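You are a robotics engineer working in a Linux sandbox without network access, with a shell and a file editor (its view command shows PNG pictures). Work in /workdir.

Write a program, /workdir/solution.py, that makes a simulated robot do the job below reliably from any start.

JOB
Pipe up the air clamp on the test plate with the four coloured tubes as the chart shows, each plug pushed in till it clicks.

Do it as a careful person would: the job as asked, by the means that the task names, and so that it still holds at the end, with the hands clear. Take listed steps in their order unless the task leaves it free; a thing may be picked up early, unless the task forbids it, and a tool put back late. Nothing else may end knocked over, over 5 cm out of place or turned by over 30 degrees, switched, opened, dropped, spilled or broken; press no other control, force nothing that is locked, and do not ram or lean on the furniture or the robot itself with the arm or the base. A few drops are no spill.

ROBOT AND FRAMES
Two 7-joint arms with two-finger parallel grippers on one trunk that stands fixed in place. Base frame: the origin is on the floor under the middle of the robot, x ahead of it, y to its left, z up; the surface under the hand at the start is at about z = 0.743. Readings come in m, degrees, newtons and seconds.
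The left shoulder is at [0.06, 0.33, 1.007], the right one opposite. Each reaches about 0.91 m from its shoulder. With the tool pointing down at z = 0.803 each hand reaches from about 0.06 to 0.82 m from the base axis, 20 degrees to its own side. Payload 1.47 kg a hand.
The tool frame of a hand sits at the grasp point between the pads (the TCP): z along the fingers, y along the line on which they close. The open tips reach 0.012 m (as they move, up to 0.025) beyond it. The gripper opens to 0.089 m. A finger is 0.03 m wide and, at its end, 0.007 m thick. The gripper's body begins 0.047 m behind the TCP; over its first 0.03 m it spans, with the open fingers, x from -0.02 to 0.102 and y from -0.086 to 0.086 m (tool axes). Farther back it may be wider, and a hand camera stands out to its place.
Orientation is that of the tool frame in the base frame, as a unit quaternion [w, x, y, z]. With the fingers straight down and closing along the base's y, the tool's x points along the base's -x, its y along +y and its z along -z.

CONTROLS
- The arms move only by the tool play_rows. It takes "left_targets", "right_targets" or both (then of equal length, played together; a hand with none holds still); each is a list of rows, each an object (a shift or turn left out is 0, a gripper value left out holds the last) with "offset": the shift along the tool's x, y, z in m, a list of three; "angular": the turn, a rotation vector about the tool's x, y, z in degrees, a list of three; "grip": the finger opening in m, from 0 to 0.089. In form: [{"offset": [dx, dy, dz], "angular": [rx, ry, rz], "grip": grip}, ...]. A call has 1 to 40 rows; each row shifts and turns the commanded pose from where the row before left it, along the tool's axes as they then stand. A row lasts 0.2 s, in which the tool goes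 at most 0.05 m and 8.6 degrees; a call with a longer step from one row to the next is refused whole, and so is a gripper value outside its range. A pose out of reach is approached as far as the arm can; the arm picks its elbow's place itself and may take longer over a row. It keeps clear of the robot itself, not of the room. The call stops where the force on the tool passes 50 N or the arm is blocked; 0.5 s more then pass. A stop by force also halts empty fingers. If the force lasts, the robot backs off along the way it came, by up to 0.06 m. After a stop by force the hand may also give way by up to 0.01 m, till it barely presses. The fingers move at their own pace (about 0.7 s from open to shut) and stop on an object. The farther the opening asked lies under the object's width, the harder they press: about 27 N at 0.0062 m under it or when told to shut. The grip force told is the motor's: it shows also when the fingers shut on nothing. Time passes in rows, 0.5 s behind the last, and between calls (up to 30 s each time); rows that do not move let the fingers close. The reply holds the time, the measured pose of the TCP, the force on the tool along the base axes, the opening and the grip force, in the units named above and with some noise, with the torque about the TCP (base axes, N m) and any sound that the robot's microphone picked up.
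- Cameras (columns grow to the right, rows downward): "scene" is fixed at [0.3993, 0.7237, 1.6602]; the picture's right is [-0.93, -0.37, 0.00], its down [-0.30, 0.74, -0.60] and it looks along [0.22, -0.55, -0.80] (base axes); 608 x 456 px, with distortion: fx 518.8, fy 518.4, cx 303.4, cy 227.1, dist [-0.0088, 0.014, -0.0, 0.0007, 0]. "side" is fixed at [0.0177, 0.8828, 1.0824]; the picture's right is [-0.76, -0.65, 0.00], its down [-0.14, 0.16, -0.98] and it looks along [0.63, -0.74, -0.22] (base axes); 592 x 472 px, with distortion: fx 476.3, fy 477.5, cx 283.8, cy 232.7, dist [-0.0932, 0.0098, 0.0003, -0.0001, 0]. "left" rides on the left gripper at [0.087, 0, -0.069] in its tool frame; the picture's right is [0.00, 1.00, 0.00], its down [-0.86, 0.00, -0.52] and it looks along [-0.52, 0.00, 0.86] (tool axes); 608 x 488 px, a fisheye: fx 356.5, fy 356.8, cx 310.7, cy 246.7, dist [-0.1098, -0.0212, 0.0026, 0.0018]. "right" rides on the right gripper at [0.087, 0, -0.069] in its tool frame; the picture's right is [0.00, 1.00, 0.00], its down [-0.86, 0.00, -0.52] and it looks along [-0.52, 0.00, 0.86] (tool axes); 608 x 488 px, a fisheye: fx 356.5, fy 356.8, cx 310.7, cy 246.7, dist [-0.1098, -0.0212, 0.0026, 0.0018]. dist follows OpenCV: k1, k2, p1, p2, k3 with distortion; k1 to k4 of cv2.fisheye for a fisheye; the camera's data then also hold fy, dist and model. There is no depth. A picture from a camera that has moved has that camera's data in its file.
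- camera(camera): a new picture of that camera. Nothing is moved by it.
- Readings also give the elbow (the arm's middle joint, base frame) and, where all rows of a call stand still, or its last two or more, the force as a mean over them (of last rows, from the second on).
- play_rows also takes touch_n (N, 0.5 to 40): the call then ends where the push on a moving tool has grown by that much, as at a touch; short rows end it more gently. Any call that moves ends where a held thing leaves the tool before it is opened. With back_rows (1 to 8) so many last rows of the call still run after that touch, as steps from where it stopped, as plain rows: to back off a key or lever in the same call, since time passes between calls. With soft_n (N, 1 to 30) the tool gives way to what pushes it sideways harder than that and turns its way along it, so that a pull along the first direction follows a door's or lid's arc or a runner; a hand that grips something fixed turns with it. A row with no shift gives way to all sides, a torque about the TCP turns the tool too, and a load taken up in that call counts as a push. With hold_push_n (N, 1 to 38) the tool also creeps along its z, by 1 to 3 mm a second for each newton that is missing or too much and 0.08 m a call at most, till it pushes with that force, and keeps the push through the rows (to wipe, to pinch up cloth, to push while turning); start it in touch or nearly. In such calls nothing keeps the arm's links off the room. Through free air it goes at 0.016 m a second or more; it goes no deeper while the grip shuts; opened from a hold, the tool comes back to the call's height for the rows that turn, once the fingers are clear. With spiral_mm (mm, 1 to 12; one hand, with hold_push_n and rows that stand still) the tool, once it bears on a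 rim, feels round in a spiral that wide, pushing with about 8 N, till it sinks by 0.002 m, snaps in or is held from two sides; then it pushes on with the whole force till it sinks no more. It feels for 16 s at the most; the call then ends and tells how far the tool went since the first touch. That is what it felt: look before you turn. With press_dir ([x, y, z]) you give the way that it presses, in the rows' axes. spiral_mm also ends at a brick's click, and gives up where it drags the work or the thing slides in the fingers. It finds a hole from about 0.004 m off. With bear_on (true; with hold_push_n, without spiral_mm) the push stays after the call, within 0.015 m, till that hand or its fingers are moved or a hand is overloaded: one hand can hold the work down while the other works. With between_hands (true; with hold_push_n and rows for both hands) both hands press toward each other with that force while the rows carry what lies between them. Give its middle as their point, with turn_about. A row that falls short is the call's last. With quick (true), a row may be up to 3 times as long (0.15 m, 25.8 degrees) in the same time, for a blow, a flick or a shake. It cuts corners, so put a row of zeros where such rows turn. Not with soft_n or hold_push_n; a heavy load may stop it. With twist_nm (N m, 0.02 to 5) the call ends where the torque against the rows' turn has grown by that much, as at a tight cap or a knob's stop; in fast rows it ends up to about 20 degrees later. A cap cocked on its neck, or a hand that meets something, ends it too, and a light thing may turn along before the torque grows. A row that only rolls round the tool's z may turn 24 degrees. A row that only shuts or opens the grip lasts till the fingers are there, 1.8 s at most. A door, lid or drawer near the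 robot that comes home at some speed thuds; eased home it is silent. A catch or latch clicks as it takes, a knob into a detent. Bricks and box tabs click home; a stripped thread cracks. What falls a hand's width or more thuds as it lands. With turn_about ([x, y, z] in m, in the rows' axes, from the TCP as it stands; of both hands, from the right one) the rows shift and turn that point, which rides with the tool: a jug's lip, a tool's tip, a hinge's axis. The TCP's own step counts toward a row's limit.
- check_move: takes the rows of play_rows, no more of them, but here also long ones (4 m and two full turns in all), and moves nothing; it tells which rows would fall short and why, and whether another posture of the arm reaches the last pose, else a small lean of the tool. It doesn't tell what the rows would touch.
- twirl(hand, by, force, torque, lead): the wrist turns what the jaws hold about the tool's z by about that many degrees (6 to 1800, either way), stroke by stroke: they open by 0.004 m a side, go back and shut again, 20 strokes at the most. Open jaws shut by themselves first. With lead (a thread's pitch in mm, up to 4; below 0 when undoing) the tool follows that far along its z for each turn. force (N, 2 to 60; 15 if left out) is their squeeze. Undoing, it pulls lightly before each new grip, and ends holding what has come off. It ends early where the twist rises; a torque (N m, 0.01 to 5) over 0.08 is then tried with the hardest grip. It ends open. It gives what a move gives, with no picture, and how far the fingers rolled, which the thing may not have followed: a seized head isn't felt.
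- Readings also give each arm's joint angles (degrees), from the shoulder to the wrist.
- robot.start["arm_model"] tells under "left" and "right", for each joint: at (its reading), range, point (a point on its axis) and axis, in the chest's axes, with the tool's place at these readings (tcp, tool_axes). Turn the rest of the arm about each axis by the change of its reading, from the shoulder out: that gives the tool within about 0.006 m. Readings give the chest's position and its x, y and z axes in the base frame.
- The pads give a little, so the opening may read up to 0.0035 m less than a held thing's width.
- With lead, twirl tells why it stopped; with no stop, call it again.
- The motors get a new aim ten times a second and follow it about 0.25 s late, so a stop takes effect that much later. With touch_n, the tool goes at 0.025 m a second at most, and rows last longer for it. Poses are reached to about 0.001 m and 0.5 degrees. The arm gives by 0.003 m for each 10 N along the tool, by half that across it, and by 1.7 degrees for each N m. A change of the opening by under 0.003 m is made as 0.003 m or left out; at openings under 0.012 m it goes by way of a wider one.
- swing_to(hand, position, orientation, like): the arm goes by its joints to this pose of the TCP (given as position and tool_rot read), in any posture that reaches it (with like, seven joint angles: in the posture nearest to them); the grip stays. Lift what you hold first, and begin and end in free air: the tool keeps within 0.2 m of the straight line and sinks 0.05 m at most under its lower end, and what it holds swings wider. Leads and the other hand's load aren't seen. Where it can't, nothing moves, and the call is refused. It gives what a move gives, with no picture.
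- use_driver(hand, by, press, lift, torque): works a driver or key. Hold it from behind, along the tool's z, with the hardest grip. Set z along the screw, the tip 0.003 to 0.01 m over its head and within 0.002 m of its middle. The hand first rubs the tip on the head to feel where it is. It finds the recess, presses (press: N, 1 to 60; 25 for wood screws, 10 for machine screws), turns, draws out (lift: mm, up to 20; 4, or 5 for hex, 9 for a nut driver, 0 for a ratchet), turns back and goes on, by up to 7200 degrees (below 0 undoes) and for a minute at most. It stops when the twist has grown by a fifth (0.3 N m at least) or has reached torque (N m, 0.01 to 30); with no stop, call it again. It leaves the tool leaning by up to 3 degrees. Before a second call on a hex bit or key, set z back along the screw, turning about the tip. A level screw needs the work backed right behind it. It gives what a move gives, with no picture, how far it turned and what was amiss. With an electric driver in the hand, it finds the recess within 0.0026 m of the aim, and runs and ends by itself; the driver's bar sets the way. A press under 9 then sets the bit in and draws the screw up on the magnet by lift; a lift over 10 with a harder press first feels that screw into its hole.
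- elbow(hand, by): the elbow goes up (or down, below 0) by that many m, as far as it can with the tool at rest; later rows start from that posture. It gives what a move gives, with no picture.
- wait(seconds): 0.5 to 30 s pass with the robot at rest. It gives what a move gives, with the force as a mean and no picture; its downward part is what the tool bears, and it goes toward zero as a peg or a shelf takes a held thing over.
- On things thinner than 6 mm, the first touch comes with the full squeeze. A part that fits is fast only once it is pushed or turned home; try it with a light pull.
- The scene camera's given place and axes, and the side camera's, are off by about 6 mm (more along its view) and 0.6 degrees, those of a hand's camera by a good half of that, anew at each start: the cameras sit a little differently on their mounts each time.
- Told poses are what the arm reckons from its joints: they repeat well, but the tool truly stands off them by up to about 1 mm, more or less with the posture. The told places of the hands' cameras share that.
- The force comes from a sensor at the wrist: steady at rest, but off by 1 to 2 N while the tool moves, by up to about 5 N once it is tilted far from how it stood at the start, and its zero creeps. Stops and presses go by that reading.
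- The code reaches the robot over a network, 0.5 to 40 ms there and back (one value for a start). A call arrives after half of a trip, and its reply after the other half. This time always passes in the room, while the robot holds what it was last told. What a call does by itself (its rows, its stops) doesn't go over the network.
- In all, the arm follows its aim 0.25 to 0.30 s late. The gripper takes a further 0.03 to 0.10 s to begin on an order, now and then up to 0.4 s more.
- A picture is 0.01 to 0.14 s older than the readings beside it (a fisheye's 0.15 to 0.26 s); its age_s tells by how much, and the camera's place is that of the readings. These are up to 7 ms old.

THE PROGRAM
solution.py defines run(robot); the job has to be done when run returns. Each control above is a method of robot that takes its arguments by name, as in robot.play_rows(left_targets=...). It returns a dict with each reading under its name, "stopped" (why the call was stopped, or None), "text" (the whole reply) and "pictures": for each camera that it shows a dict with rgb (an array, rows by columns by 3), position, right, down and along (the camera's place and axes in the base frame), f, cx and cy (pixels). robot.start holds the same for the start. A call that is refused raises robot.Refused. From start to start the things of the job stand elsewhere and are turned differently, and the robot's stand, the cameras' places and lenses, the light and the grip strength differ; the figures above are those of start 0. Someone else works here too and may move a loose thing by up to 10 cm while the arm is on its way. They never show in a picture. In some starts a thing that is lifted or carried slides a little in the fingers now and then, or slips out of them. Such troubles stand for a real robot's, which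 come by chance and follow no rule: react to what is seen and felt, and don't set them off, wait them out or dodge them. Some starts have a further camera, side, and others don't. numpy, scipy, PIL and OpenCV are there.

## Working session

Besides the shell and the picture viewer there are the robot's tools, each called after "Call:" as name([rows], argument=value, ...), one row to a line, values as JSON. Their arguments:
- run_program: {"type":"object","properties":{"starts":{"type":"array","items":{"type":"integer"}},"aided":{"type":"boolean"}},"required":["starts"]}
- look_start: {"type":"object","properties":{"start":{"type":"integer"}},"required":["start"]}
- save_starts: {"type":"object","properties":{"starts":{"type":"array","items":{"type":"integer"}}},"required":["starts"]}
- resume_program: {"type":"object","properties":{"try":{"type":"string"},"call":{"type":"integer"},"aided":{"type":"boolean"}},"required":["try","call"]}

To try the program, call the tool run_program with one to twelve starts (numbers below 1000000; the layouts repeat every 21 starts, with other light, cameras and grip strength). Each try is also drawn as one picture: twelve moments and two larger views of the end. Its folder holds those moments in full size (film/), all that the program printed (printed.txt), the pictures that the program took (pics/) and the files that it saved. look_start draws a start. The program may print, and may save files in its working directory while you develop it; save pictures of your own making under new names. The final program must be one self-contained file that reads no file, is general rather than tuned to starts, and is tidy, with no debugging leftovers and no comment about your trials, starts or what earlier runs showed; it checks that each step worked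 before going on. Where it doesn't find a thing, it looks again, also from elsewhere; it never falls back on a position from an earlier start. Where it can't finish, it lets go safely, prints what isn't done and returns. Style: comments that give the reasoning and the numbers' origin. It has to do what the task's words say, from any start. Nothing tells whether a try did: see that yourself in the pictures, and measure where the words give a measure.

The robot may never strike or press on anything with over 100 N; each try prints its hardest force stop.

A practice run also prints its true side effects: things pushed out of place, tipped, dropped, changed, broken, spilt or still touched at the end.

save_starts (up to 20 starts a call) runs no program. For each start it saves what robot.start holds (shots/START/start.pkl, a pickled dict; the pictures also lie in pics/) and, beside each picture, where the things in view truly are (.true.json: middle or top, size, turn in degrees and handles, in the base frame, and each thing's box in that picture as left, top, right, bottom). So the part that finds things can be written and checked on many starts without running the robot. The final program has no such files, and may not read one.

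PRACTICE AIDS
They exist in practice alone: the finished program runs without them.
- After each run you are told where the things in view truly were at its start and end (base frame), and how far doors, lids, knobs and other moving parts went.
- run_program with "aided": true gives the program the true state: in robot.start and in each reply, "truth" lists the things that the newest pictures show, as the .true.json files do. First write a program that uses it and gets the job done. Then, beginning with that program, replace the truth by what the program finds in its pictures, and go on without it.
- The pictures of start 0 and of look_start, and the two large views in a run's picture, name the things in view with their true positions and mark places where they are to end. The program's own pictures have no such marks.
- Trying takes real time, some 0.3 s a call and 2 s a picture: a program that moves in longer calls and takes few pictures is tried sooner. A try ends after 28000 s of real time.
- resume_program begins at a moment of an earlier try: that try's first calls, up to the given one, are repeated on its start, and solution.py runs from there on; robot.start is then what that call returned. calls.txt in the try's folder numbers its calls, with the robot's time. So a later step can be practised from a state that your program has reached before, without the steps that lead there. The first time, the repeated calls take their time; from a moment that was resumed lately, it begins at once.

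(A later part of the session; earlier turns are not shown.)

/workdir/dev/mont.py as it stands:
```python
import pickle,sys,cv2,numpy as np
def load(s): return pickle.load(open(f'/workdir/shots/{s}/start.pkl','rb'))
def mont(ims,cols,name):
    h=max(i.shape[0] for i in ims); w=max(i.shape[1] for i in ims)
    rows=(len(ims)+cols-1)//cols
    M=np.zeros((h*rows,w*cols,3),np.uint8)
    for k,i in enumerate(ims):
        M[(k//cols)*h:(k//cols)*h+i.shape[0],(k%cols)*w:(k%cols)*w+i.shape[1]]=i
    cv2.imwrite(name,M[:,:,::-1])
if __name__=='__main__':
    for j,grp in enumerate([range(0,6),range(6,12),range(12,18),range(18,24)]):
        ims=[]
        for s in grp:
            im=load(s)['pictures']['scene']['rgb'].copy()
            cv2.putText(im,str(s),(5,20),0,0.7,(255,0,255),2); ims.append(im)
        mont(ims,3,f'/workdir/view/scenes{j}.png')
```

View /workdir/view/scenes0.png

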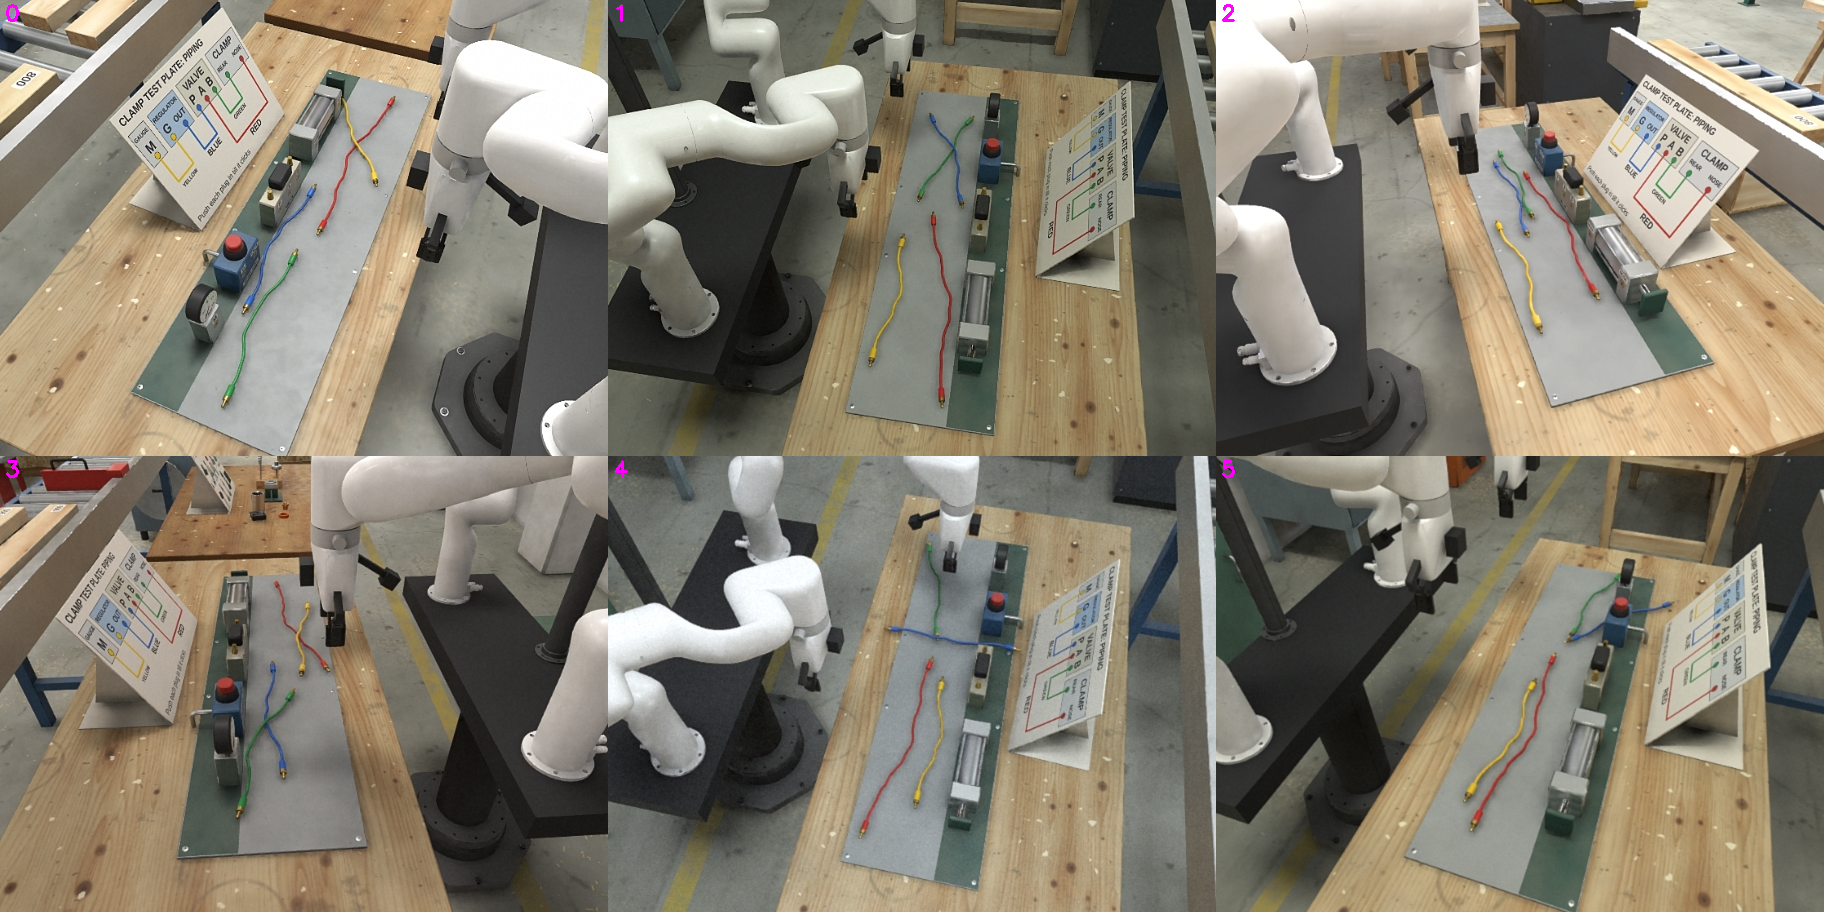

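View /workdir/view/scenes1.png

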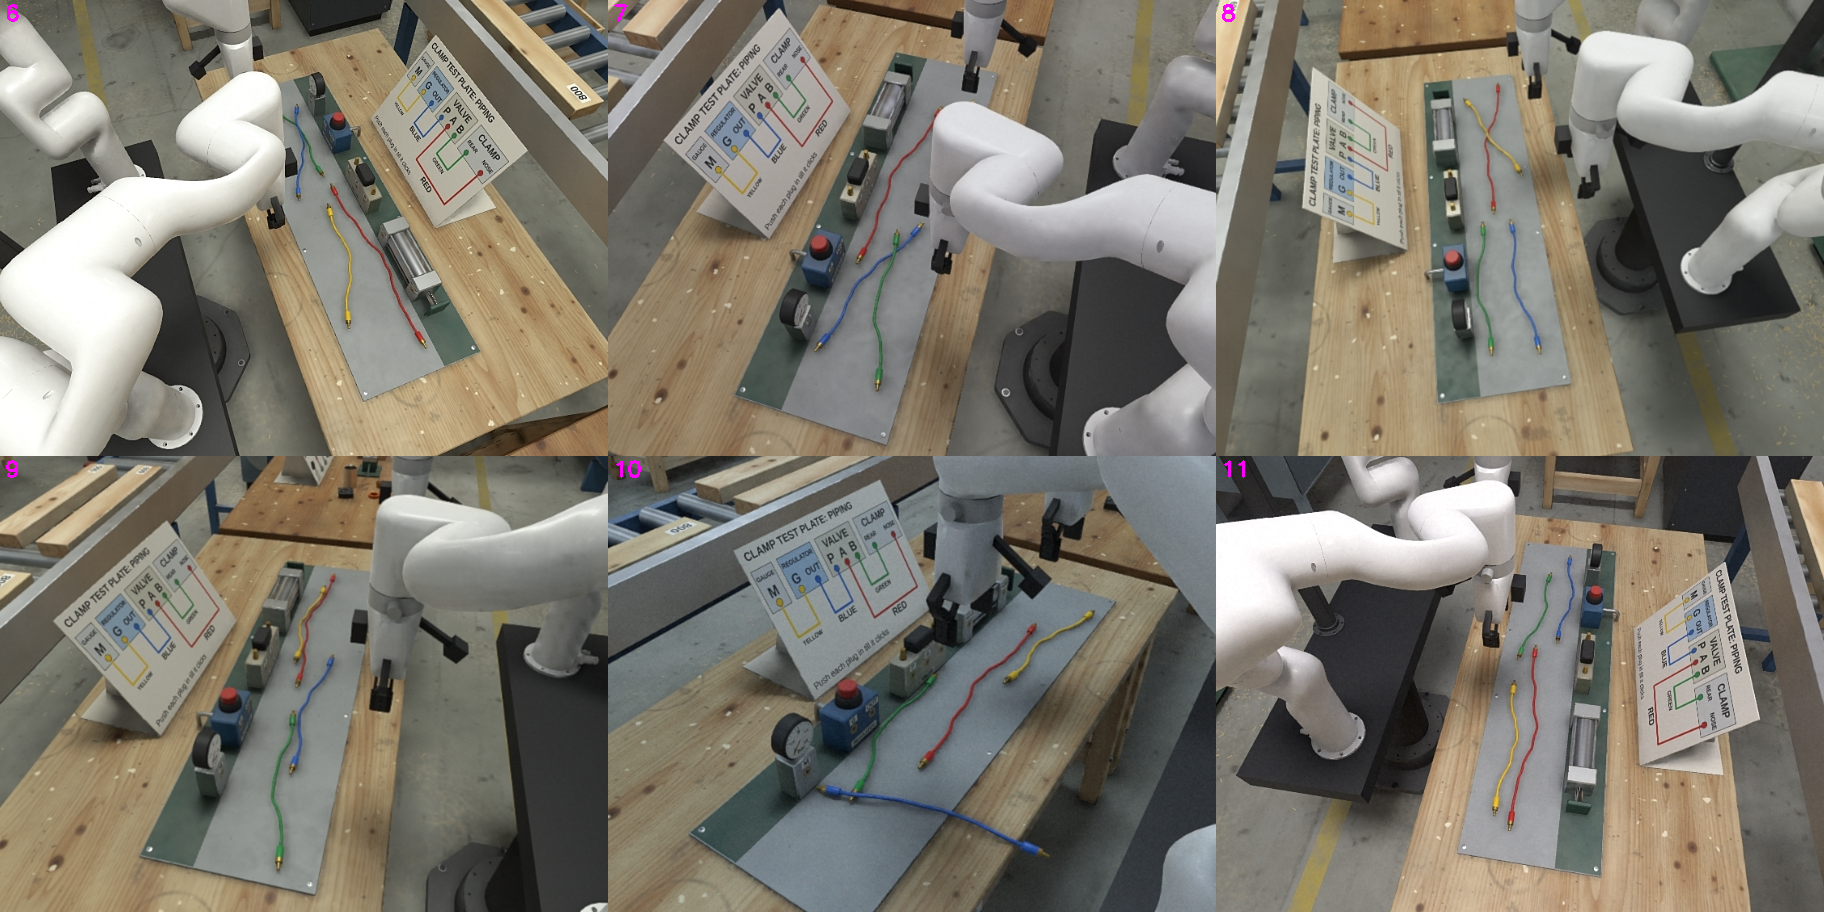

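View /workdir/view/scenes2.png

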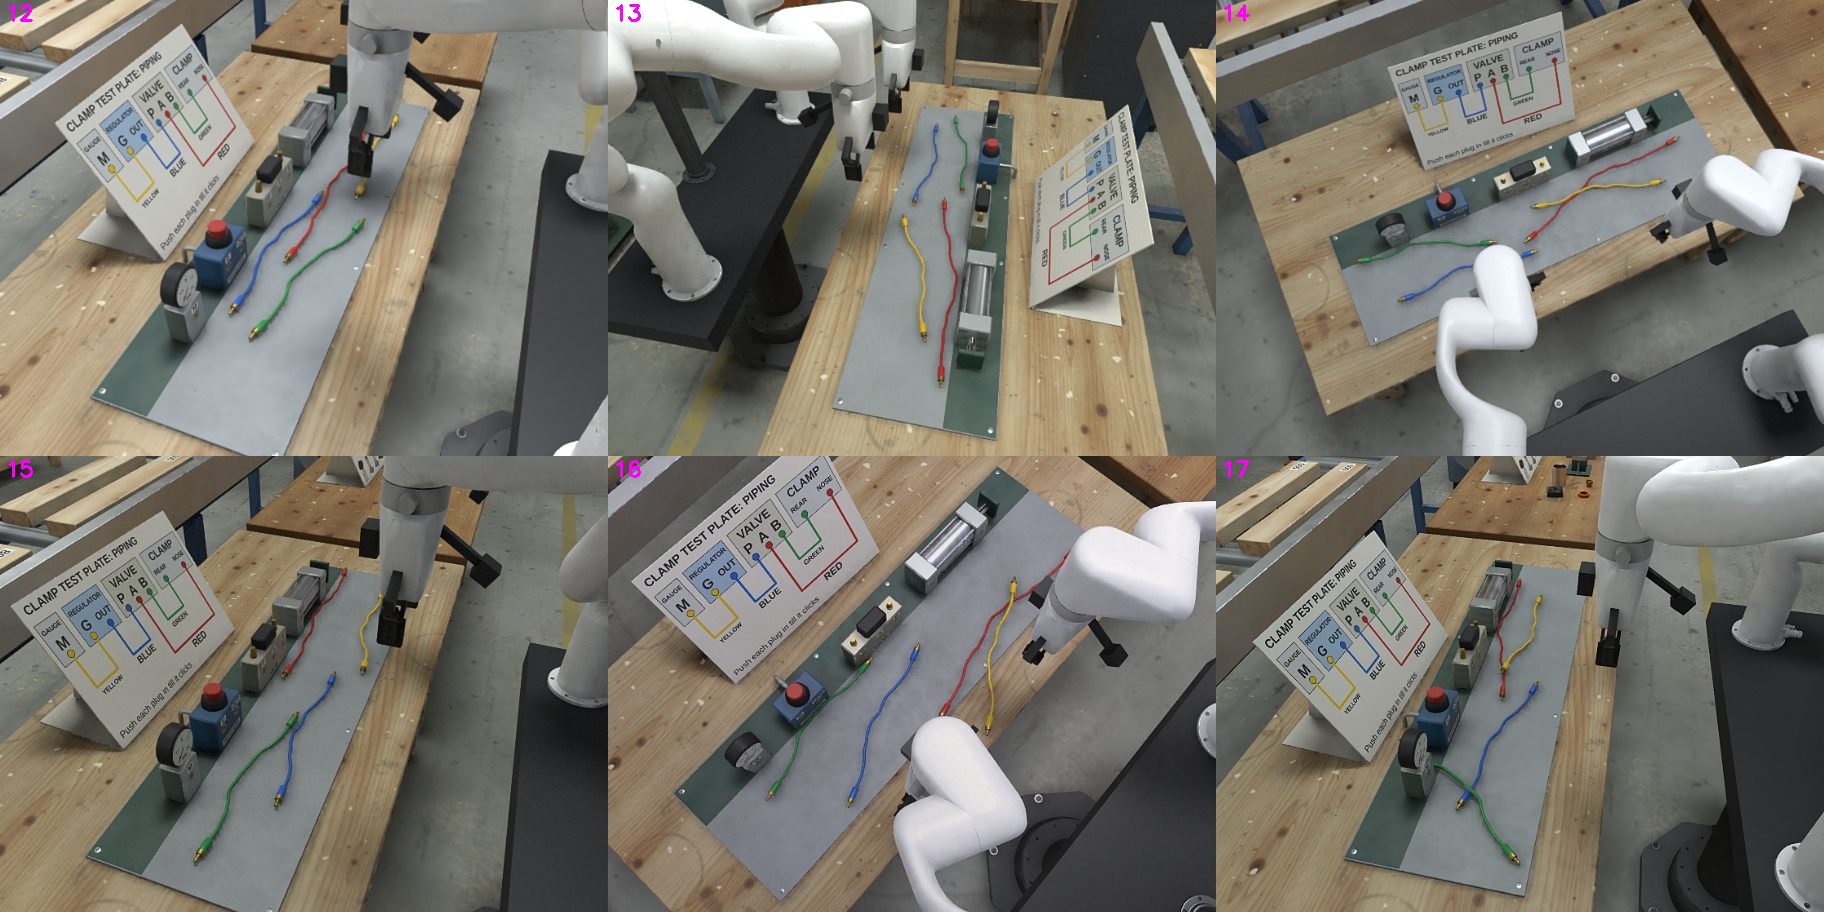

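View /workdir/view/scenes3.png

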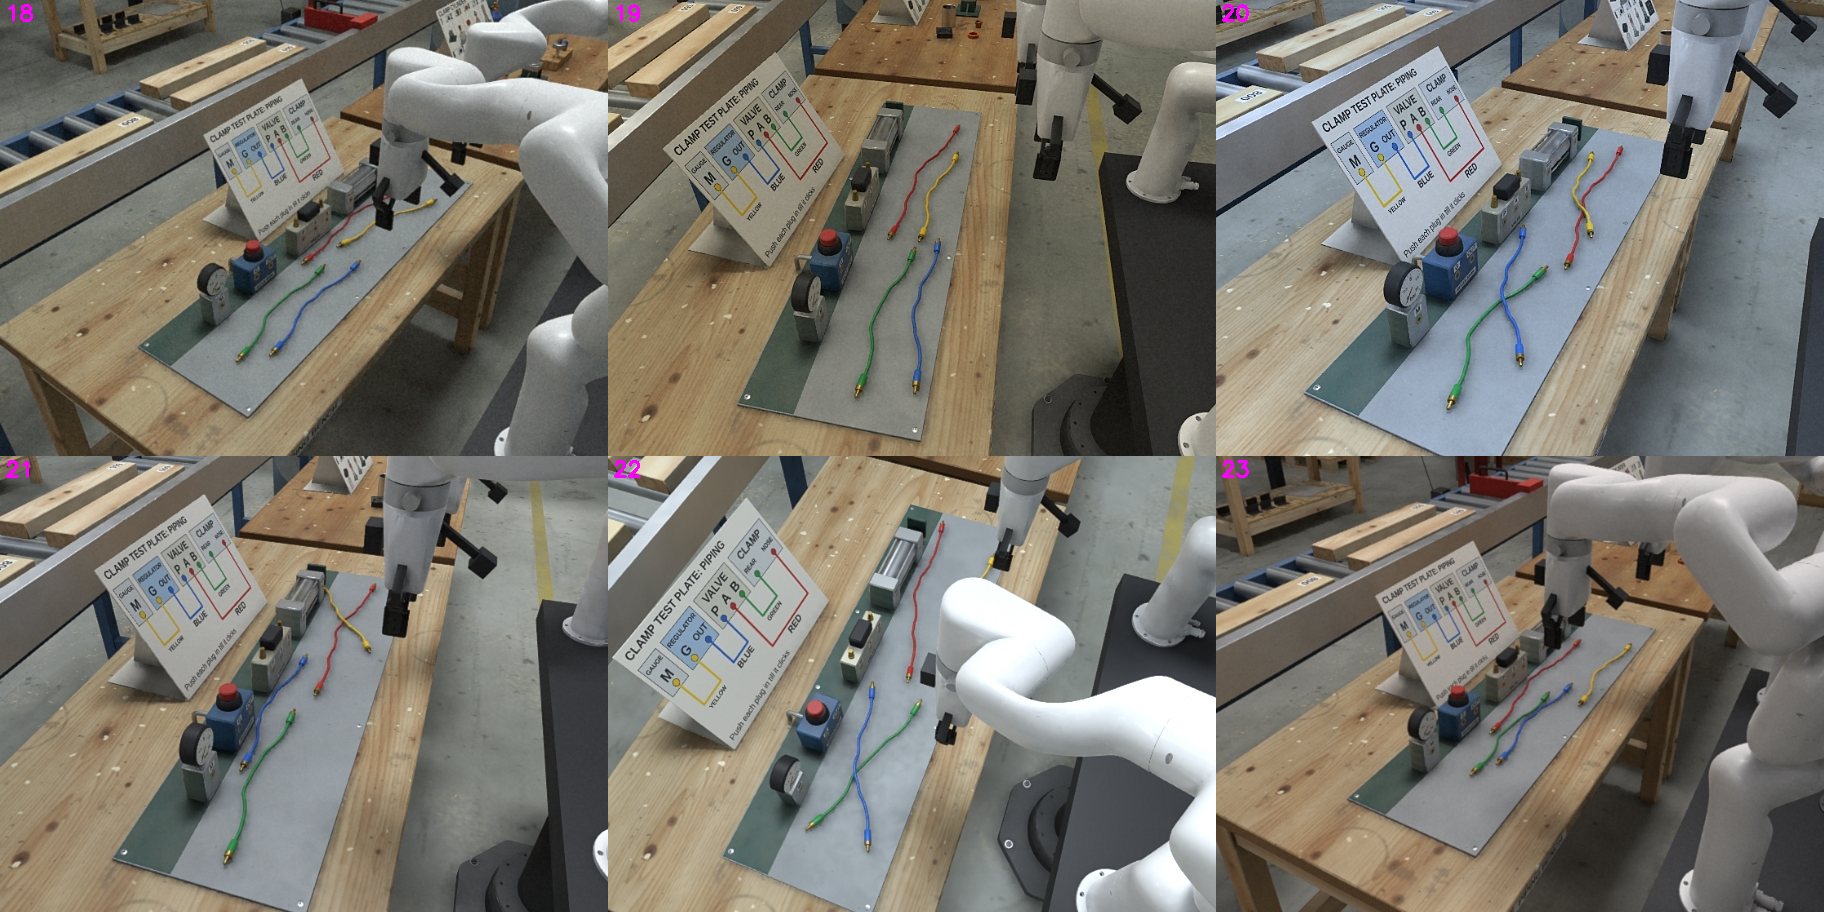

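```bash
cd /workdir && cat > dev/truths.py <<'EOF'
import json,glob,numpy as np
def things(s):
    out={}
    for f in glob.glob(f'/workdir/shots/{s}/pics/*.true.json'):
        for t in json.load(open(f))['things']:
            out[(t['name'],tuple(t['centre']))]=t
    return [out[k] for k in sorted(out)]
if __name__=='__main__':
    names=set()
    for s in range(40):
        T=things(s)
        names|={t['name'] for t in T}
        print(s,' | '.join(f"{t['name'][0]} {t['centre'][0]:.3f},{t['centre'][1]:.3f},{t['centre'][2]:.3f} {t['yaw']:.0f}" for t in T if 'plug' in t['name']))
    print(names)
EOF
python3 dev/truths.py
```

```text
0 b 0.677,-0.005,0.752 178 | b 0.685,0.318,0.752 -1 | g 0.639,0.493,0.752 2 | g 0.645,0.179,0.752 -180 | r 0.597,-0.376,0.752 5 | r 0.620,0.087,0.752 0 | y 0.553,-0.091,0.752 27
1 b 0.510,0.378,0.752 24 | b 0.626,0.078,0.752 -161 | g 0.521,0.083,0.752 171 | g 0.619,0.384,0.752 -27 | r 0.564,0.014,0.752 12 | r 0.643,-0.443,0.752 -175 | y 0.487,-0.379,0.752 177 | y 0.499,-0.065,0.752 -1
2 b 0.542,-0.120,0.752 179 | b 0.547,0.204,0.752 0 | g 0.573,-0.056,0.752 -177 | g 0.575,0.260,0.752 -3 | r 0.613,0.120,0.753 7 | r 0.618,-0.344,0.753 174 | y 0.484,-0.391,0.752 179 | y 0.486,-0.077,0.752 1
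3 b 0.584,0.339,0.752 4 | b 0.599,0.016,0.752 -180 | g 0.560,0.124,0.753 160 | g 0.658,0.418,0.752 -14 | r 0.473,0.027,0.752 19 | r 0.583,-0.422,0.752 -171 | y 0.496,-0.274,0.752 177 | y 0.531,0.039,0.752 -9
4 b 0.476,0.123,0.747 104 | b 0.802,0.123,0.753 -95 | g 0.519,0.432,0.752 12 | g 0.598,0.127,0.752 -163 | r 0.538,-0.425,0.752 168 | r 0.599,0.035,0.752 -6 | y 0.638,-0.334,0.752 179 | y 0.638,-0.020,0.752 1
5 b 0.637,0.194,0.753 -51 | b 0.853,0.436,0.747 136 | g 0.633,0.217,0.752 -11 | g 0.697,0.523,0.753 167 | r 0.597,-0.354,0.752 173 | r 0.611,0.109,0.752 0 | y 0.565,-0.304,0.752 174 | y 0.592,0.008,0.752 -4
6 b 0.512,0.106,0.752 -17 | b 0.621,0.412,0.753 -158 | g 0.560,0.466,0.752 7 | g 0.599,0.156,0.752 -174 | r 0.610,0.087,0.752 2 | r 0.636,-0.377,0.752 172 | y 0.496,-0.273,0.752 161 | y 0.573,0.028,0.752 -9
7 b 0.526,0.006,0.753 151 | b 0.634,0.311,0.752 -19 | g 0.505,0.347,0.752 -168 | g 0.565,0.039,0.753 -16 | r 0.573,-0.353,0.752 169 | r 0.625,0.107,0.752 -5 | y 0.498,-0.400,0.752 173 | y 0.533,-0.089,0.752 -5
8 b 0.515,0.458,0.752 4 | b 0.534,0.135,0.752 -178 | g 0.612,0.132,0.752 177 | g 0.624,0.445,0.752 -2 | r 0.511,-0.386,0.752 172 | r 0.577,0.072,0.752 -2 | y 0.490,-0.044,0.752 18 | y 0.616,-0.334,0.752 -150
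9 b 0.579,-0.205,0.752 176 | b 0.595,0.118,0.752 -2 | g 0.574,0.307,0.752 10 | g 0.625,-0.003,0.752 -172 | r 0.639,-0.117,0.752 2 | r 0.640,-0.581,0.752 176 | y 0.655,-0.510,0.752 178 | y 0.661,-0.196,0.752 0
10 b 0.272,0.191,0.734 -91 | b 0.584,0.277,0.753 111 | g 0.546,0.255,0.752 13 | g 0.599,-0.052,0.752 -174 | r 0.492,0.140,0.752 3 | r 0.515,-0.324,0.752 -178 | y 0.433,-0.446,0.752 171 | y 0.477,-0.136,0.752 -7
11 b 0.553,0.053,0.752 178 | b 0.557,0.376,0.752 0 | g 0.457,-0.022,0.752 171 | g 0.502,0.288,0.752 -8 | r 0.496,-0.006,0.752 3 | r 0.505,-0.469,0.752 176 | y 0.457,-0.131,0.752 3 | y 0.467,-0.444,0.752 -179
12 b 0.596,-0.100,0.752 173 | b 0.627,0.222,0.752 -5 | g 0.493,-0.047,0.752 165 | g 0.572,0.257,0.752 -14 | r 0.581,-0.386,0.752 -171 | r 0.587,0.079,0.752 -7 | y 0.522,-0.455,0.752 179 | y 0.523,-0.142,0.752 1
13 b 0.510,0.003,0.752 177 | b 0.519,0.326,0.752 -1 | g 0.574,0.379,0.752 10 | g 0.626,0.070,0.752 -171 | r 0.588,0.002,0.752 9 | r 0.643,-0.458,0.752 -178 | y 0.497,-0.075,0.752 19 | y 0.595,-0.373,0.752 -163
14 b 0.554,0.058,0.752 175 | b 0.577,0.381,0.752 -3 | g 0.622,0.142,0.752 163 | g 0.709,0.443,0.752 -15 | r 0.590,0.044,0.752 20 | r 0.674,-0.409,0.752 86 | y 0.588,-0.318,0.753 169 | y 0.656,-0.010,0.752 -15
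15 b 0.525,0.152,0.752 3 | b 0.539,-0.171,0.752 -179 | g 0.570,-0.027,0.752 175 | g 0.594,0.285,0.752 -4 | r 0.634,-0.156,0.752 -3 | r 0.649,-0.622,0.752 -178 | y 0.488,-0.226,0.752 8 | y 0.527,-0.537,0.752 -174
16 b 0.537,0.272,0.752 20 | b 0.643,-0.034,0.752 -161 | g 0.660,0.365,0.752 10 | g 0.700,0.055,0.752 -175 | r 0.515,0.027,0.752 17 | r 0.540,-0.432,0.752 21 | y 0.430,-0.015,0.746 28 | y 0.587,-0.287,0.753 -113
17 b 0.575,-0.009,0.752 168 | b 0.645,0.308,0.752 -13 | g 0.539,0.391,0.752 51 | g 0.792,0.207,0.752 -123 | r 0.639,0.025,0.753 21 | r 0.698,-0.434,0.752 -175 | y 0.626,-0.361,0.752 -6 | y 0.653,-0.049,0.759 -165
18 b 0.563,0.395,0.752 3 | b 0.576,0.071,0.752 -179 | g 0.608,0.446,0.752 6 | g 0.635,0.133,0.752 -176 | r 0.656,-0.338,0.752 172 | r 0.682,0.125,0.752 -1 | y 0.553,-0.280,0.752 162 | y 0.647,0.019,0.752 -16
19 b 0.529,0.309,0.752 4 | b 0.545,-0.014,0.752 -178 | g 0.592,0.022,0.752 174 | g 0.618,0.334,0.752 -4 | r 0.564,-0.485,0.752 165 | r 0.648,-0.029,0.752 -9 | y 0.549,-0.348,0.752 173 | y 0.583,-0.036,0.752 -5
20 b 0.554,0.157,0.752 29 | b 0.687,-0.135,0.752 -159 | g 0.605,-0.036,0.752 167 | g 0.605,0.269,0.752 11 | r 0.571,-0.083,0.752 9 | r 0.619,-0.545,0.752 176 | y 0.569,-0.193,0.753 -117 | y 0.672,-0.485,0.752 13
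21 b 0.677,-0.005,0.752 178 | b 0.685,0.318,0.752 -1 | g 0.639,0.493,0.752 2 | g 0.645,0.179,0.752 -180 | r 0.597,-0.376,0.752 5 | r 0.620,0.087,0.752 0 | y 0.553,-0.091,0.752 27 | y 0.736,-0.349,0.752 -138
22 b 0.510,0.378,0.752 24 | b 0.626,0.078,0.752 -161 | g 0.521,0.083,0.752 171 | g 0.619,0.384,0.752 -27 | r 0.564,0.014,0.752 12 | r 0.643,-0.443,0.752 -175 | y 0.487,-0.379,0.752 177 | y 0.499,-0.065,0.752 -1
23 b 0.542,-0.120,0.752 179 | b 0.547,0.204,0.752 0 | g 0.573,-0.056,0.752 -177 | g 0.575,0.260,0.752 -3 | r 0.613,0.120,0.753 7 | r 0.618,-0.344,0.753 174 | y 0.484,-0.391,0.752 179 | y 0.486,-0.077,0.752 1
24 b 0.584,0.339,0.752 4 | b 0.599,0.016,0.752 -180 | g 0.560,0.124,0.753 160 | g 0.658,0.418,0.752 -14 | r 0.473,0.027,0.752 19 | r 0.583,-0.422,0.752 -171 | y 0.496,-0.274,0.752 177 | y 0.531,0.039,0.752 -9
25 b 0.476,0.123,0.747 104 | b 0.802,0.123,0.753 -95 | g 0.519,0.432,0.752 12 | g 0.598,0.127,0.752 -163 | r 0.538,-0.425,0.752 168 | r 0.599,0.035,0.752 -6 | y 0.638,-0.334,0.752 179 | y 0.638,-0.020,0.752 1
26 b 0.637,0.194,0.753 -50 | b 0.855,0.434,0.747 134 | g 0.633,0.217,0.752 -11 | g 0.700,0.522,0.753 166 | r 0.597,-0.354,0.752 173 | r 0.611,0.109,0.752 0 | y 0.565,-0.304,0.752 174 | y 0.592,0.008,0.752 -4
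27 b 0.512,0.106,0.752 -17 | b 0.621,0.412,0.753 -158 | g 0.560,0.466,0.752 7 | g 0.599,0.156,0.752 -174 | r 0.610,0.087,0.752 2 | r 0.636,-0.377,0.752 172 | y 0.496,-0.273,0.752 161 | y 0.573,0.028,0.752 -9
28 b 0.526,0.006,0.753 151 | b 0.634,0.311,0.752 -19 | g 0.505,0.347,0.752 -168 | g 0.565,0.039,0.753 -16 | r 0.573,-0.353,0.752 169 | r 0.625,0.107,0.752 -5 | y 0.498,-0.400,0.752 173 | y 0.533,-0.089,0.752 -5
29 b 0.515,0.458,0.752 4 | b 0.534,0.135,0.752 -178 | g 0.612,0.132,0.752 177 | g 0.624,0.445,0.752 -2 | r 0.511,-0.386,0.752 172 | r 0.577,0.072,0.752 -2 | y 0.490,-0.044,0.752 18 | y 0.616,-0.334,0.752 -150
30 b 0.579,-0.205,0.752 176 | b 0.595,0.118,0.752 -2 | g 0.574,0.307,0.752 10 | g 0.625,-0.003,0.752 -172 | r 0.639,-0.117,0.752 2 | r 0.640,-0.581,0.752 176 | y 0.655,-0.510,0.752 178 | y 0.661,-0.196,0.752 0
31 b 0.272,0.191,0.734 -91 | b 0.584,0.277,0.753 111 | g 0.546,0.255,0.752 13 | g 0.599,-0.052,0.752 -174 | r 0.492,0.140,0.752 3 | r 0.515,-0.324,0.752 -178 | y 0.433,-0.446,0.752 171 | y 0.477,-0.136,0.752 -7
32 b 0.553,0.053,0.752 178 | b 0.557,0.376,0.752 0 | g 0.457,-0.022,0.752 171 | g 0.502,0.288,0.752 -8 | r 0.496,-0.006,0.752 3 | r 0.505,-0.469,0.752 176 | y 0.457,-0.131,0.752 3 | y 0.467,-0.444,0.752 -179
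33 b 0.596,-0.100,0.752 173 | b 0.627,0.222,0.752 -5 | g 0.493,-0.047,0.752 165 | g 0.572,0.257,0.752 -14 | r 0.581,-0.386,0.752 -171 | r 0.587,0.079,0.752 -7 | y 0.522,-0.455,0.752 179 | y 0.523,-0.142,0.752 1
34 b 0.510,0.003,0.752 177 | b 0.519,0.326,0.752 -1 | g 0.574,0.379,0.752 10 | g 0.626,0.070,0.752 -171 | r 0.588,0.002,0.752 9 | r 0.643,-0.458,0.752 -178 | y 0.497,-0.075,0.752 19 | y 0.595,-0.373,0.752 -163
35 b 0.554,0.058,0.752 175 | b 0.577,0.381,0.752 -3 | g 0.622,0.142,0.752 163 | g 0.709,0.443,0.752 -15 | r 0.590,0.044,0.752 20 | r 0.674,-0.409,0.752 86 | y 0.588,-0.318,0.753 169 | y 0.656,-0.010,0.752 -15
36 b 0.525,0.152,0.752 3 | b 0.539,-0.171,0.752 -179 | g 0.570,-0.027,0.752 175 | g 0.594,0.285,0.752 -4 | r 0.634,-0.156,0.752 -3 | r 0.649,-0.622,0.752 -178 | y 0.488,-0.226,0.752 8 | y 0.527,-0.537,0.752 -174
37 b 0.537,0.272,0.752 20 | b 0.643,-0.034,0.752 -161 | g 0.660,0.365,0.752 10 | g 0.700,0.055,0.752 -175 | r 0.515,0.027,0.752 17 | r 0.540,-0.432,0.752 21 | y 0.430,-0.015,0.746 28 | y 0.587,-0.287,0.753 -113
38 b 0.575,-0.009,0.752 168 | b 0.645,0.308,0.752 -13 | g 0.539,0.391,0.752 51 | g 0.792,0.207,0.752 -123 | r 0.639,0.025,0.753 21 | r 0.698,-0.434,0.752 -175 | y 0.626,-0.361,0.752 -6 | y 0.653,-0.049,0.759 -165
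39 b 0.563,0.395,0.752 3 | b 0.576,0.071,0.752 -179 | g 0.608,0.446,0.752 6 | g 0.635,0.133,0.752 -176 | r 0.656,-0.338,0.752 172 | r 0.682,0.125,0.752 -1 | y 0.553,-0.280,0.752 162 | y 0.647,0.019,0.752 -16
{'green air tube', 'red air tube', 'blue plug', 'yellow air tube', 'piping chart', 'red plug', 'blue air tube', 'green plug', 'yellow plug'}
```

```bash
cd /workdir && cat > dev/z1.py <<'EOF'
import sys; sys.path.insert(0,'/workdir/dev')
from mont import *
ims=[]
for s,c,(x0,y0,x1,y1) in [(0,'left',(150,290,480,440)),(0,'right',(170,290,500,440))]:
    im=load(s)['pictures'][c]['rgb'][y0:y1,x0:x1]
    ims.append(cv2.resize(im,None,fx=4,fy=4,interpolation=cv2.INTER_CUBIC))
mont(ims,1,'/workdir/view/z.png')
ims=[]
for s in [1,2,3,4,10,20]:
    ims.append(load(s)['pictures']['side']['rgb'])
mont(ims,3,'/workdir/view/z2.png')
EOF
python3 dev/z1.py; grep -h -o '{"name": "piping chart[^}]*}' shots/*/pics/*.true.json | head -5
```

```text
{"name": "piping chart", "centre": [0.9, -0.042, 0.873], "size": [0.42, 0.193, 0.265], "yaw": -89.0, "tilt": 0, "foot_top_z": [0.74, 1.005], "box": [102, 338, 337, 459]}
{"name": "piping chart", "centre": [0.9, -0.042, 0.873], "size": [0.42, 0.193, 0.265], "yaw": -89.0, "tilt": 0, "foot_top_z": [0.74, 1.005], "box": [283, 318, 576, 483]}
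{"name": "piping chart", "centre": [0.9, -0.042, 0.873], "size": [0.42, 0.193, 0.265], "yaw": -89.0, "tilt": 0, "foot_top_z": [0.74, 1.005], "box": [54, 24, 254, 262]}
{"name": "piping chart", "centre": [0.9, -0.042, 0.873], "size": [0.42, 0.193, 0.265], "yaw": -89.0, "tilt": 0, "foot_top_z": [0.74, 1.005], "box": [377, 77, 584, 270]}
{"name": "piping chart", "centre": [0.92, -0.04, 0.873], "size": [0.42, 0.193, 0.265], "yaw": -87.0, "tilt": 0, "foot_top_z": [0.74, 1.005], "box": [84, 342, 294, 462]}
```

View /workdir/view/z.png

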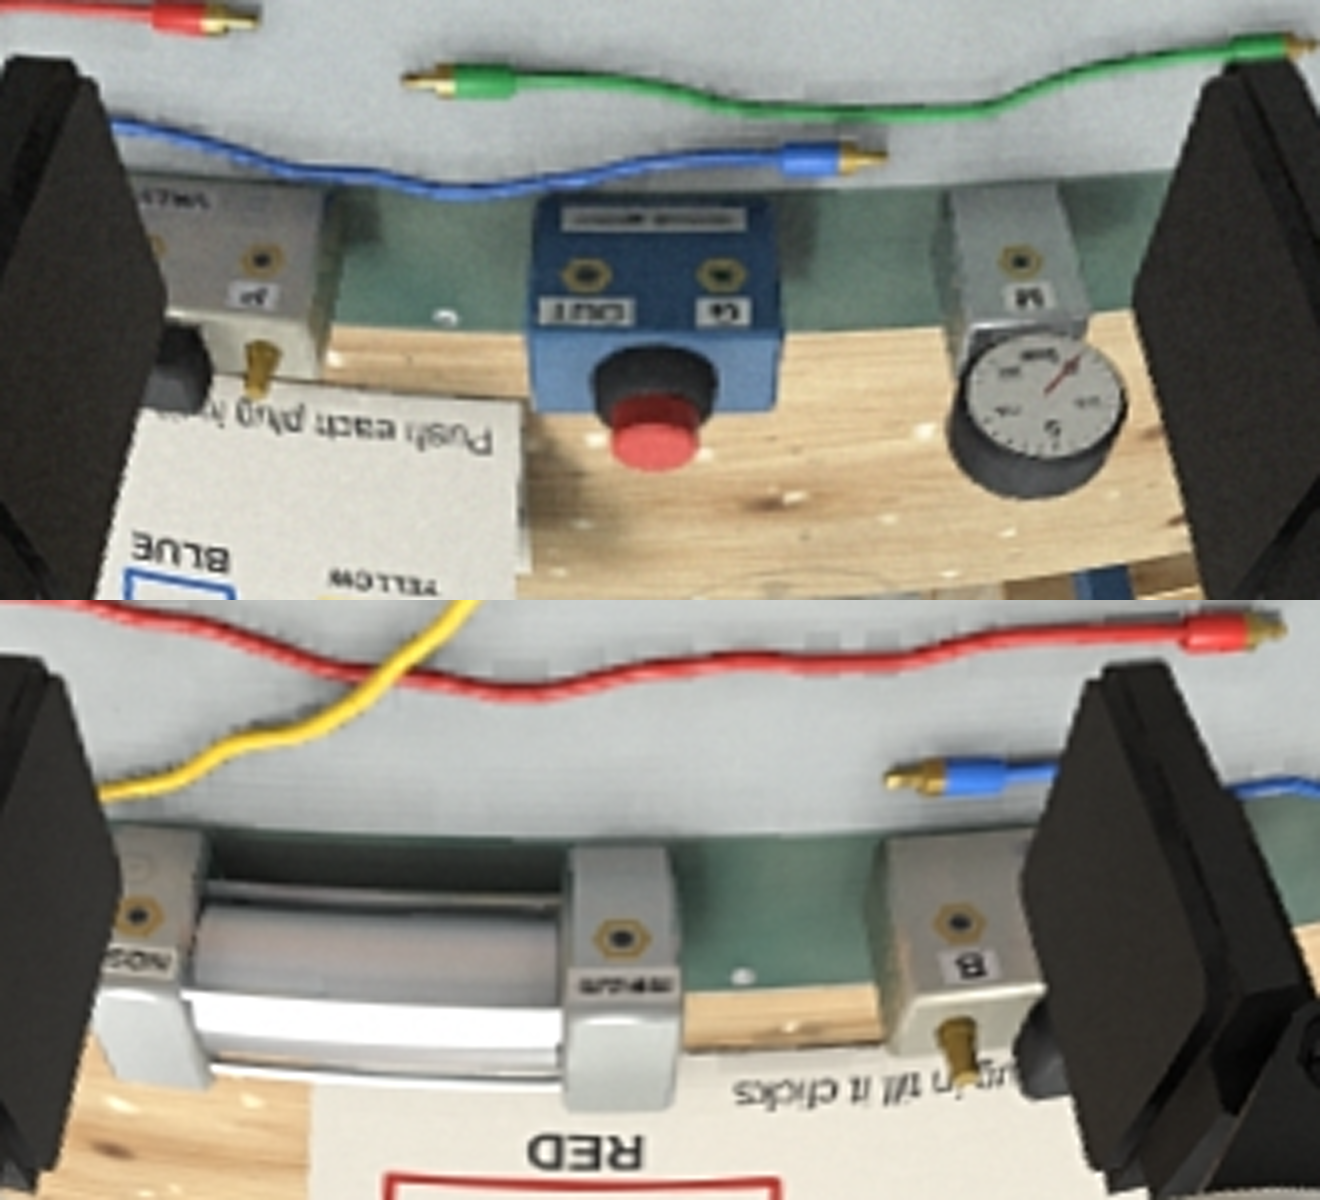

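View /workdir/view/z2.png

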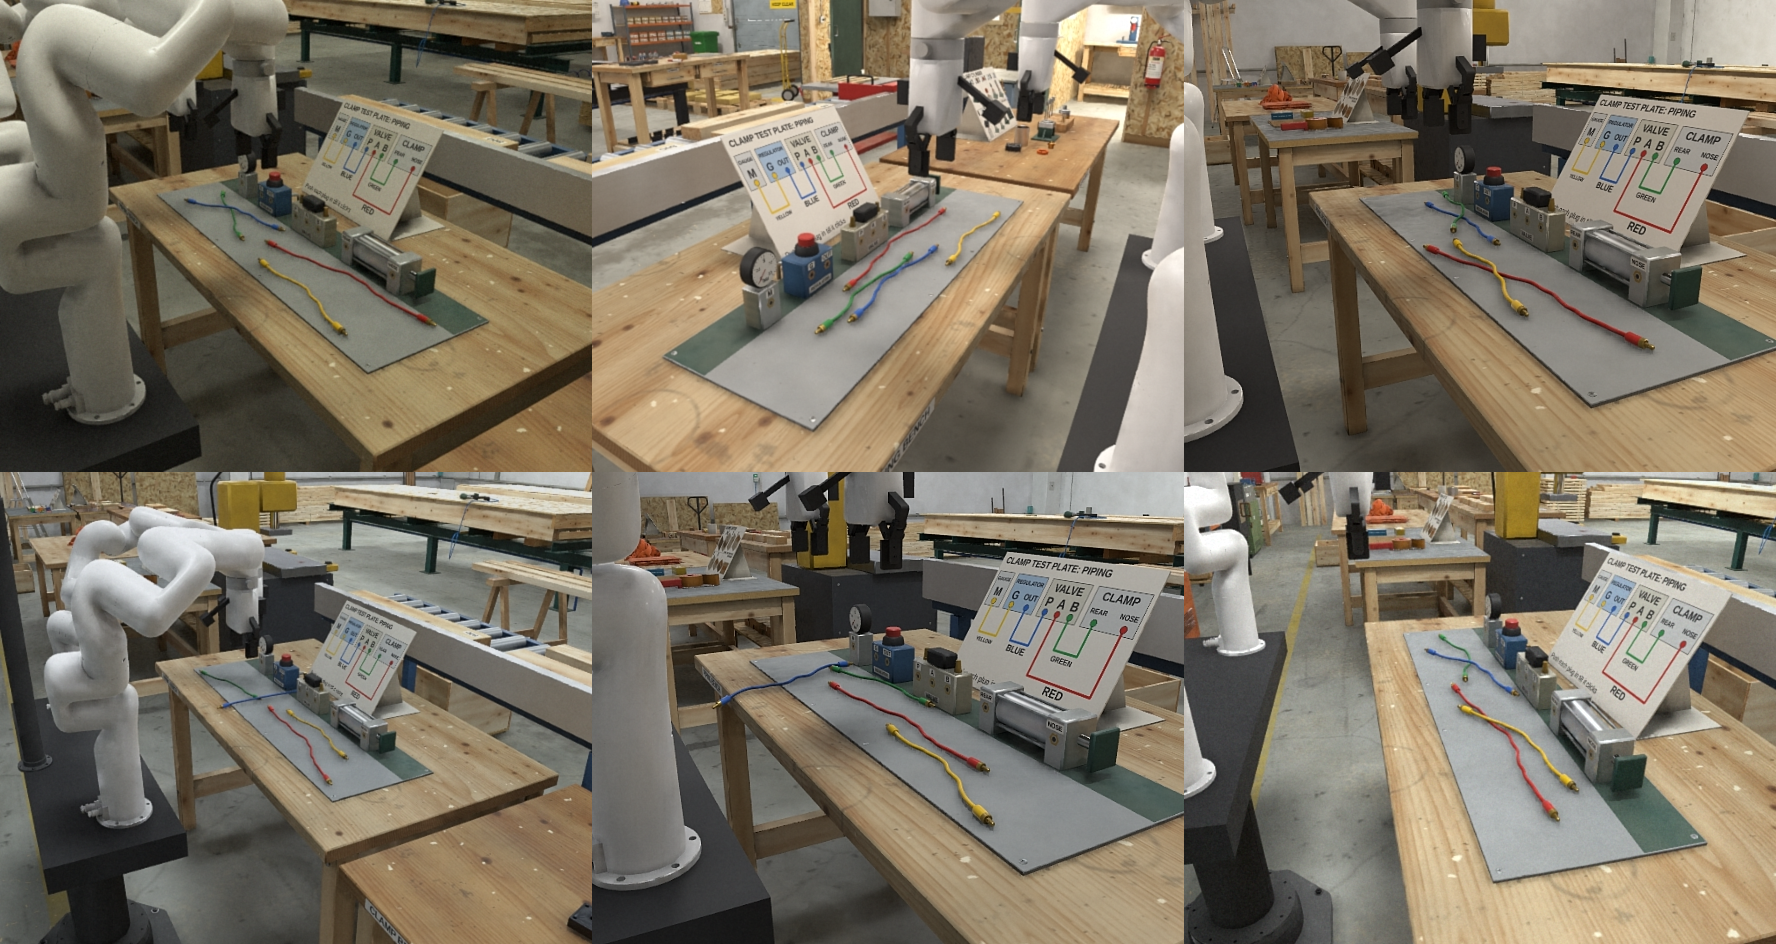

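```bash
cd /workdir && cat > dev/base.py <<'EOF'
import numpy as np, cv2, pickle, json
from scipy.spatial.transform import Rotation as Rot

def quat_R(q): return Rot.from_quat([q[1],q[2],q[3],q[0]]).as_matrix()
def R_quat(R):
    x,y,z,w=Rot.from_matrix(R).as_quat(); return [float(w),float(x),float(y),float(z)]
def tool_R(yaw,tilt=0.0,roll=0.0):
    # yaw: heading of tool -x; tilt: fingers point forward by that angle
    return Rot.from_euler('ZYX',[yaw,-tilt,roll],degrees=True).as_matrix()@np.diag([-1.,1,-1])
class Cam:
    def __init__(s,p):
        s.p=np.array(p['position'],float); R=np.array([p['right'],p['down'],p['along']],float).T
        u,_,vt=np.linalg.svd(R); s.R=u@vt
        s.K=np.array([[p['f'],0,p['cx']],[0,p.get('fy',p['f']),p['cy']],[0,0,1.]]); s.D=np.array(p['dist'],float); s.fish=p['model']=='fisheye'
        s.rgb=p.get('rgb')
    def proj(s,P):
        P=np.asarray(P,float); sh=P.shape[:-1]; Q=(P.reshape(-1,3)-s.p)@s.R
        if s.fish:
            r=np.hypot(Q[:,0],Q[:,1])+1e-12; th=np.arctan2(r,Q[:,2]); t2=th*th; k=s.D
            td=th*(1+t2*(k[0]+t2*(k[1]+t2*(k[2]+t2*k[3]))))
            xy=Q[:,:2]*(td/r)[:,None]
        else:
            x=Q[:,0]/Q[:,2]; y=Q[:,1]/Q[:,2]; r2=x*x+y*y; k1,k2,p1,p2,k3=s.D
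            g=1+r2*(k1+r2*(k2+r2*k3))
            xy=np.stack([x*g+2*p1*x*y+p2*(r2+2*x*x),y*g+p1*(r2+2*y*y)+2*p2*x*y],1)
        return (xy*[s.K[0,0],s.K[1,1]]+s.K[:2,2]).reshape(sh+(2,))
    def ray(s,uv):
        uv=np.asarray(uv,float); sh=uv.shape[:-1]; a=uv.reshape(-1,1,2)
        n=(cv2.fisheye.undistortPoints(a,s.K,s.D) if s.fish else cv2.undistortPoints(a,s.K,s.D)).reshape(-1,2)
        d=np.c_[n,np.ones(len(n))]@s.R.T
        return (d/np.linalg.norm(d,axis=1)[:,None]).reshape(sh+(3,))
    def on_z(s,uv,z):
        d=s.ray(uv); return s.p+d*((z-s.p[2])/d[...,2])[...,None]
EOF
cat > dev/t1.py <<'EOF'
import sys; sys.path.insert(0,'/workdir/dev')
from base import *; from mont import load
d=load(0); L=Cam(d['pictures']['left']); R=Cam(d['pictures']['right'])
print(L.on_z([[150+1005/4,290+185/4],[150+660/4,290+195/4],[150+200/4,290+185/4]],0.745))
print(R.on_z([[170+615/4,290+(845-600)/4],[170+960/4,290+(835-600)/4]],0.745))
for C,pts in [(L,[[150+1020/4,290+260/4],[150+720/4,290+274/4],[150+587/4,290+274/4],[150+260/4,290+260/4]]),(R,[[170+958/4,290+322/4],[170+622/4,290+338/4],[170+137/4,290+315/4]])]:
    for z in (0.775,0.785): print(z,C.on_z(pts,z).round(3))
EOF
python3 dev/t1.py
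```

```text
[[0.71364049 0.39630872 0.745     ]
 [0.71317217 0.25543917 0.745     ]
 [0.71685727 0.06475288 0.745     ]]
[[ 0.7092475  -0.11310031  0.745     ]
 [ 0.7116639   0.00636553  0.745     ]]
0.775 [[0.728 0.4   0.775]
 [0.728 0.279 0.775]
 [0.728 0.227 0.775]
 [0.728 0.095 0.775]]
0.785 [[0.716 0.396 0.785]
 [0.716 0.278 0.785]
 [0.716 0.228 0.785]
 [0.716 0.099 0.785]]
0.775 [[ 0.724  0.002  0.775]
 [ 0.723 -0.111  0.775]
 [ 0.721 -0.274  0.775]]
0.785 [[ 0.711 -0.002  0.785]
 [ 0.71  -0.112  0.785]
 [ 0.709 -0.269  0.785]]
```

```bash
cd /workdir && cat > dev/exp_common.py <<'EOF'
import time
class Bot:
    def __init__(s,robot):
        s.r=robot; s.last=dict(robot.start); s.log=[]; s.n=0
    def pose(s,h): return np.array(s.last[h+'_position']),quat_R(s.last[h+'_tool_rot'])
    def call(s,name,**kw):
        rep=getattr(s.r,name)(**kw); s.last.update({k:v for k,v in rep.items()}); return rep
    def rows(s,h,p,R,step=0.045,deg=8.0,grip=None,start=None):
        p0,R0=start or s.pose(h)
        rv=Rot.from_matrix(R0.T@R).as_rotvec()
        n=int(max(1,np.ceil(np.linalg.norm(p-p0)/step),np.ceil(np.degrees(np.linalg.norm(rv))/deg)))
        out=[]; Rk=R0
        for k in range(n):
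            row={'offset':(Rk.T@(p-p0)/n).tolist(),'angular':np.degrees(rv/n).tolist()}
            if grip is not None: row['grip']=grip
            out.append(row); Rk=Rk@Rot.from_rotvec(rv/n).as_matrix()
        return out
    def go(s,h,p,R=None,step=0.045,deg=8.0,grip=None,**kw):
        p=np.array(p,float)
        if R is None: R=s.pose(h)[1]
        rows=s.rows(h,p,R,step,deg,grip)
        for i in range(0,len(rows),40):
            rep=s.call('play_rows',**{h+'_targets':rows[i:i+40]},**kw)
            if rep['stopped']: break
        s.show(h,rep,p,R)
        return rep
    def show(s,h,rep,p=None,R=None):
        q,Q=s.pose(h)
        e='' if p is None else f"err {np.round((q-p)*1000,1)} {np.degrees(Rot.from_matrix(R.T@Q).magnitude()):.2f}deg"
        extra=[l for l in rep['text'].split('\n') if not l.startswith(('t:','left_','right_','chest'))]
        print(f"t{rep.get('t')} {h} {q} {e} F{s.last[h+'_wrist_force']} M{s.last[h+'_ft_torque']} w{s.last[h+'_width']} g{s.last[h+'_grasp_force']} J{s.last[h+'_joint angles']} stop={rep['stopped']} {extra}")
    def grip(s,h,w):
        rep=s.call('play_rows',**{h+'_targets':[{'grip':w}]}); s.show(h,rep); return rep
    def snap(s,c,tag=''):
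        rep=s.call('camera',camera=c); pic=rep['pictures'][c]
        s.log.append(dict(tag=tag,cam=c,pic=pic,read={k:v for k,v in s.last.items() if k not in('pictures',)}))
        pickle.dump(s.log,open('log.pkl','wb'))
        return pic
EOF
cat > dev/e1.py <<'EOF'
def run(robot):
    b=Bot(robot)
    rep=b.go('left',[0.55,0.30,0.95],tool_R(0,10)); print(rep['text']); print(rep.keys(), rep.get('pictures',{}).keys())
    t=time.time(); rep=b.call('camera',camera='left'); print(rep['text'],rep.keys(),time.time()-t)
    b.snap('left')
    b.go('left',[0.60,0.33,0.86],tool_R(0,20)); b.snap('left')
    b.go('left',[0.66,0.396,0.82],tool_R(0,20)); b.snap('left')
    b.go('left',[0.66,0.253,0.82],tool_R(0,20)); b.snap('left')
    b.go('left',[0.64,0.16,0.86],tool_R(0,20)); b.snap('left')
    b.go('left',[0.66,0.05,0.82],tool_R(0,20)); b.snap('left')
    b.go('left',[0.55,0.16,0.90],tool_R(0,35)); b.snap('left'); b.snap('scene'); b.snap('side')
    b.go('left',[0.45,0.40,1.0],tool_R(20,0))
    b.go('right',[0.60,-0.19,0.86],tool_R(0,20)); b.snap('right')
    b.go('right',[0.66,-0.27,0.82],tool_R(0,20)); b.snap('right'); b.snap('side')
    b.go('right',[0.66,-0.11,0.82],tool_R(0,20)); b.snap('right')
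    b.go('right',[0.66,0.05,0.82],tool_R(0,20)); b.snap('right'); b.snap('side')
    b.go('right',[0.55,-0.05,0.90],tool_R(0,35)); b.snap('right')
EOF
cat dev/base.py dev/exp_common.py dev/e1.py > solution.py
```

```text
(no output)
```

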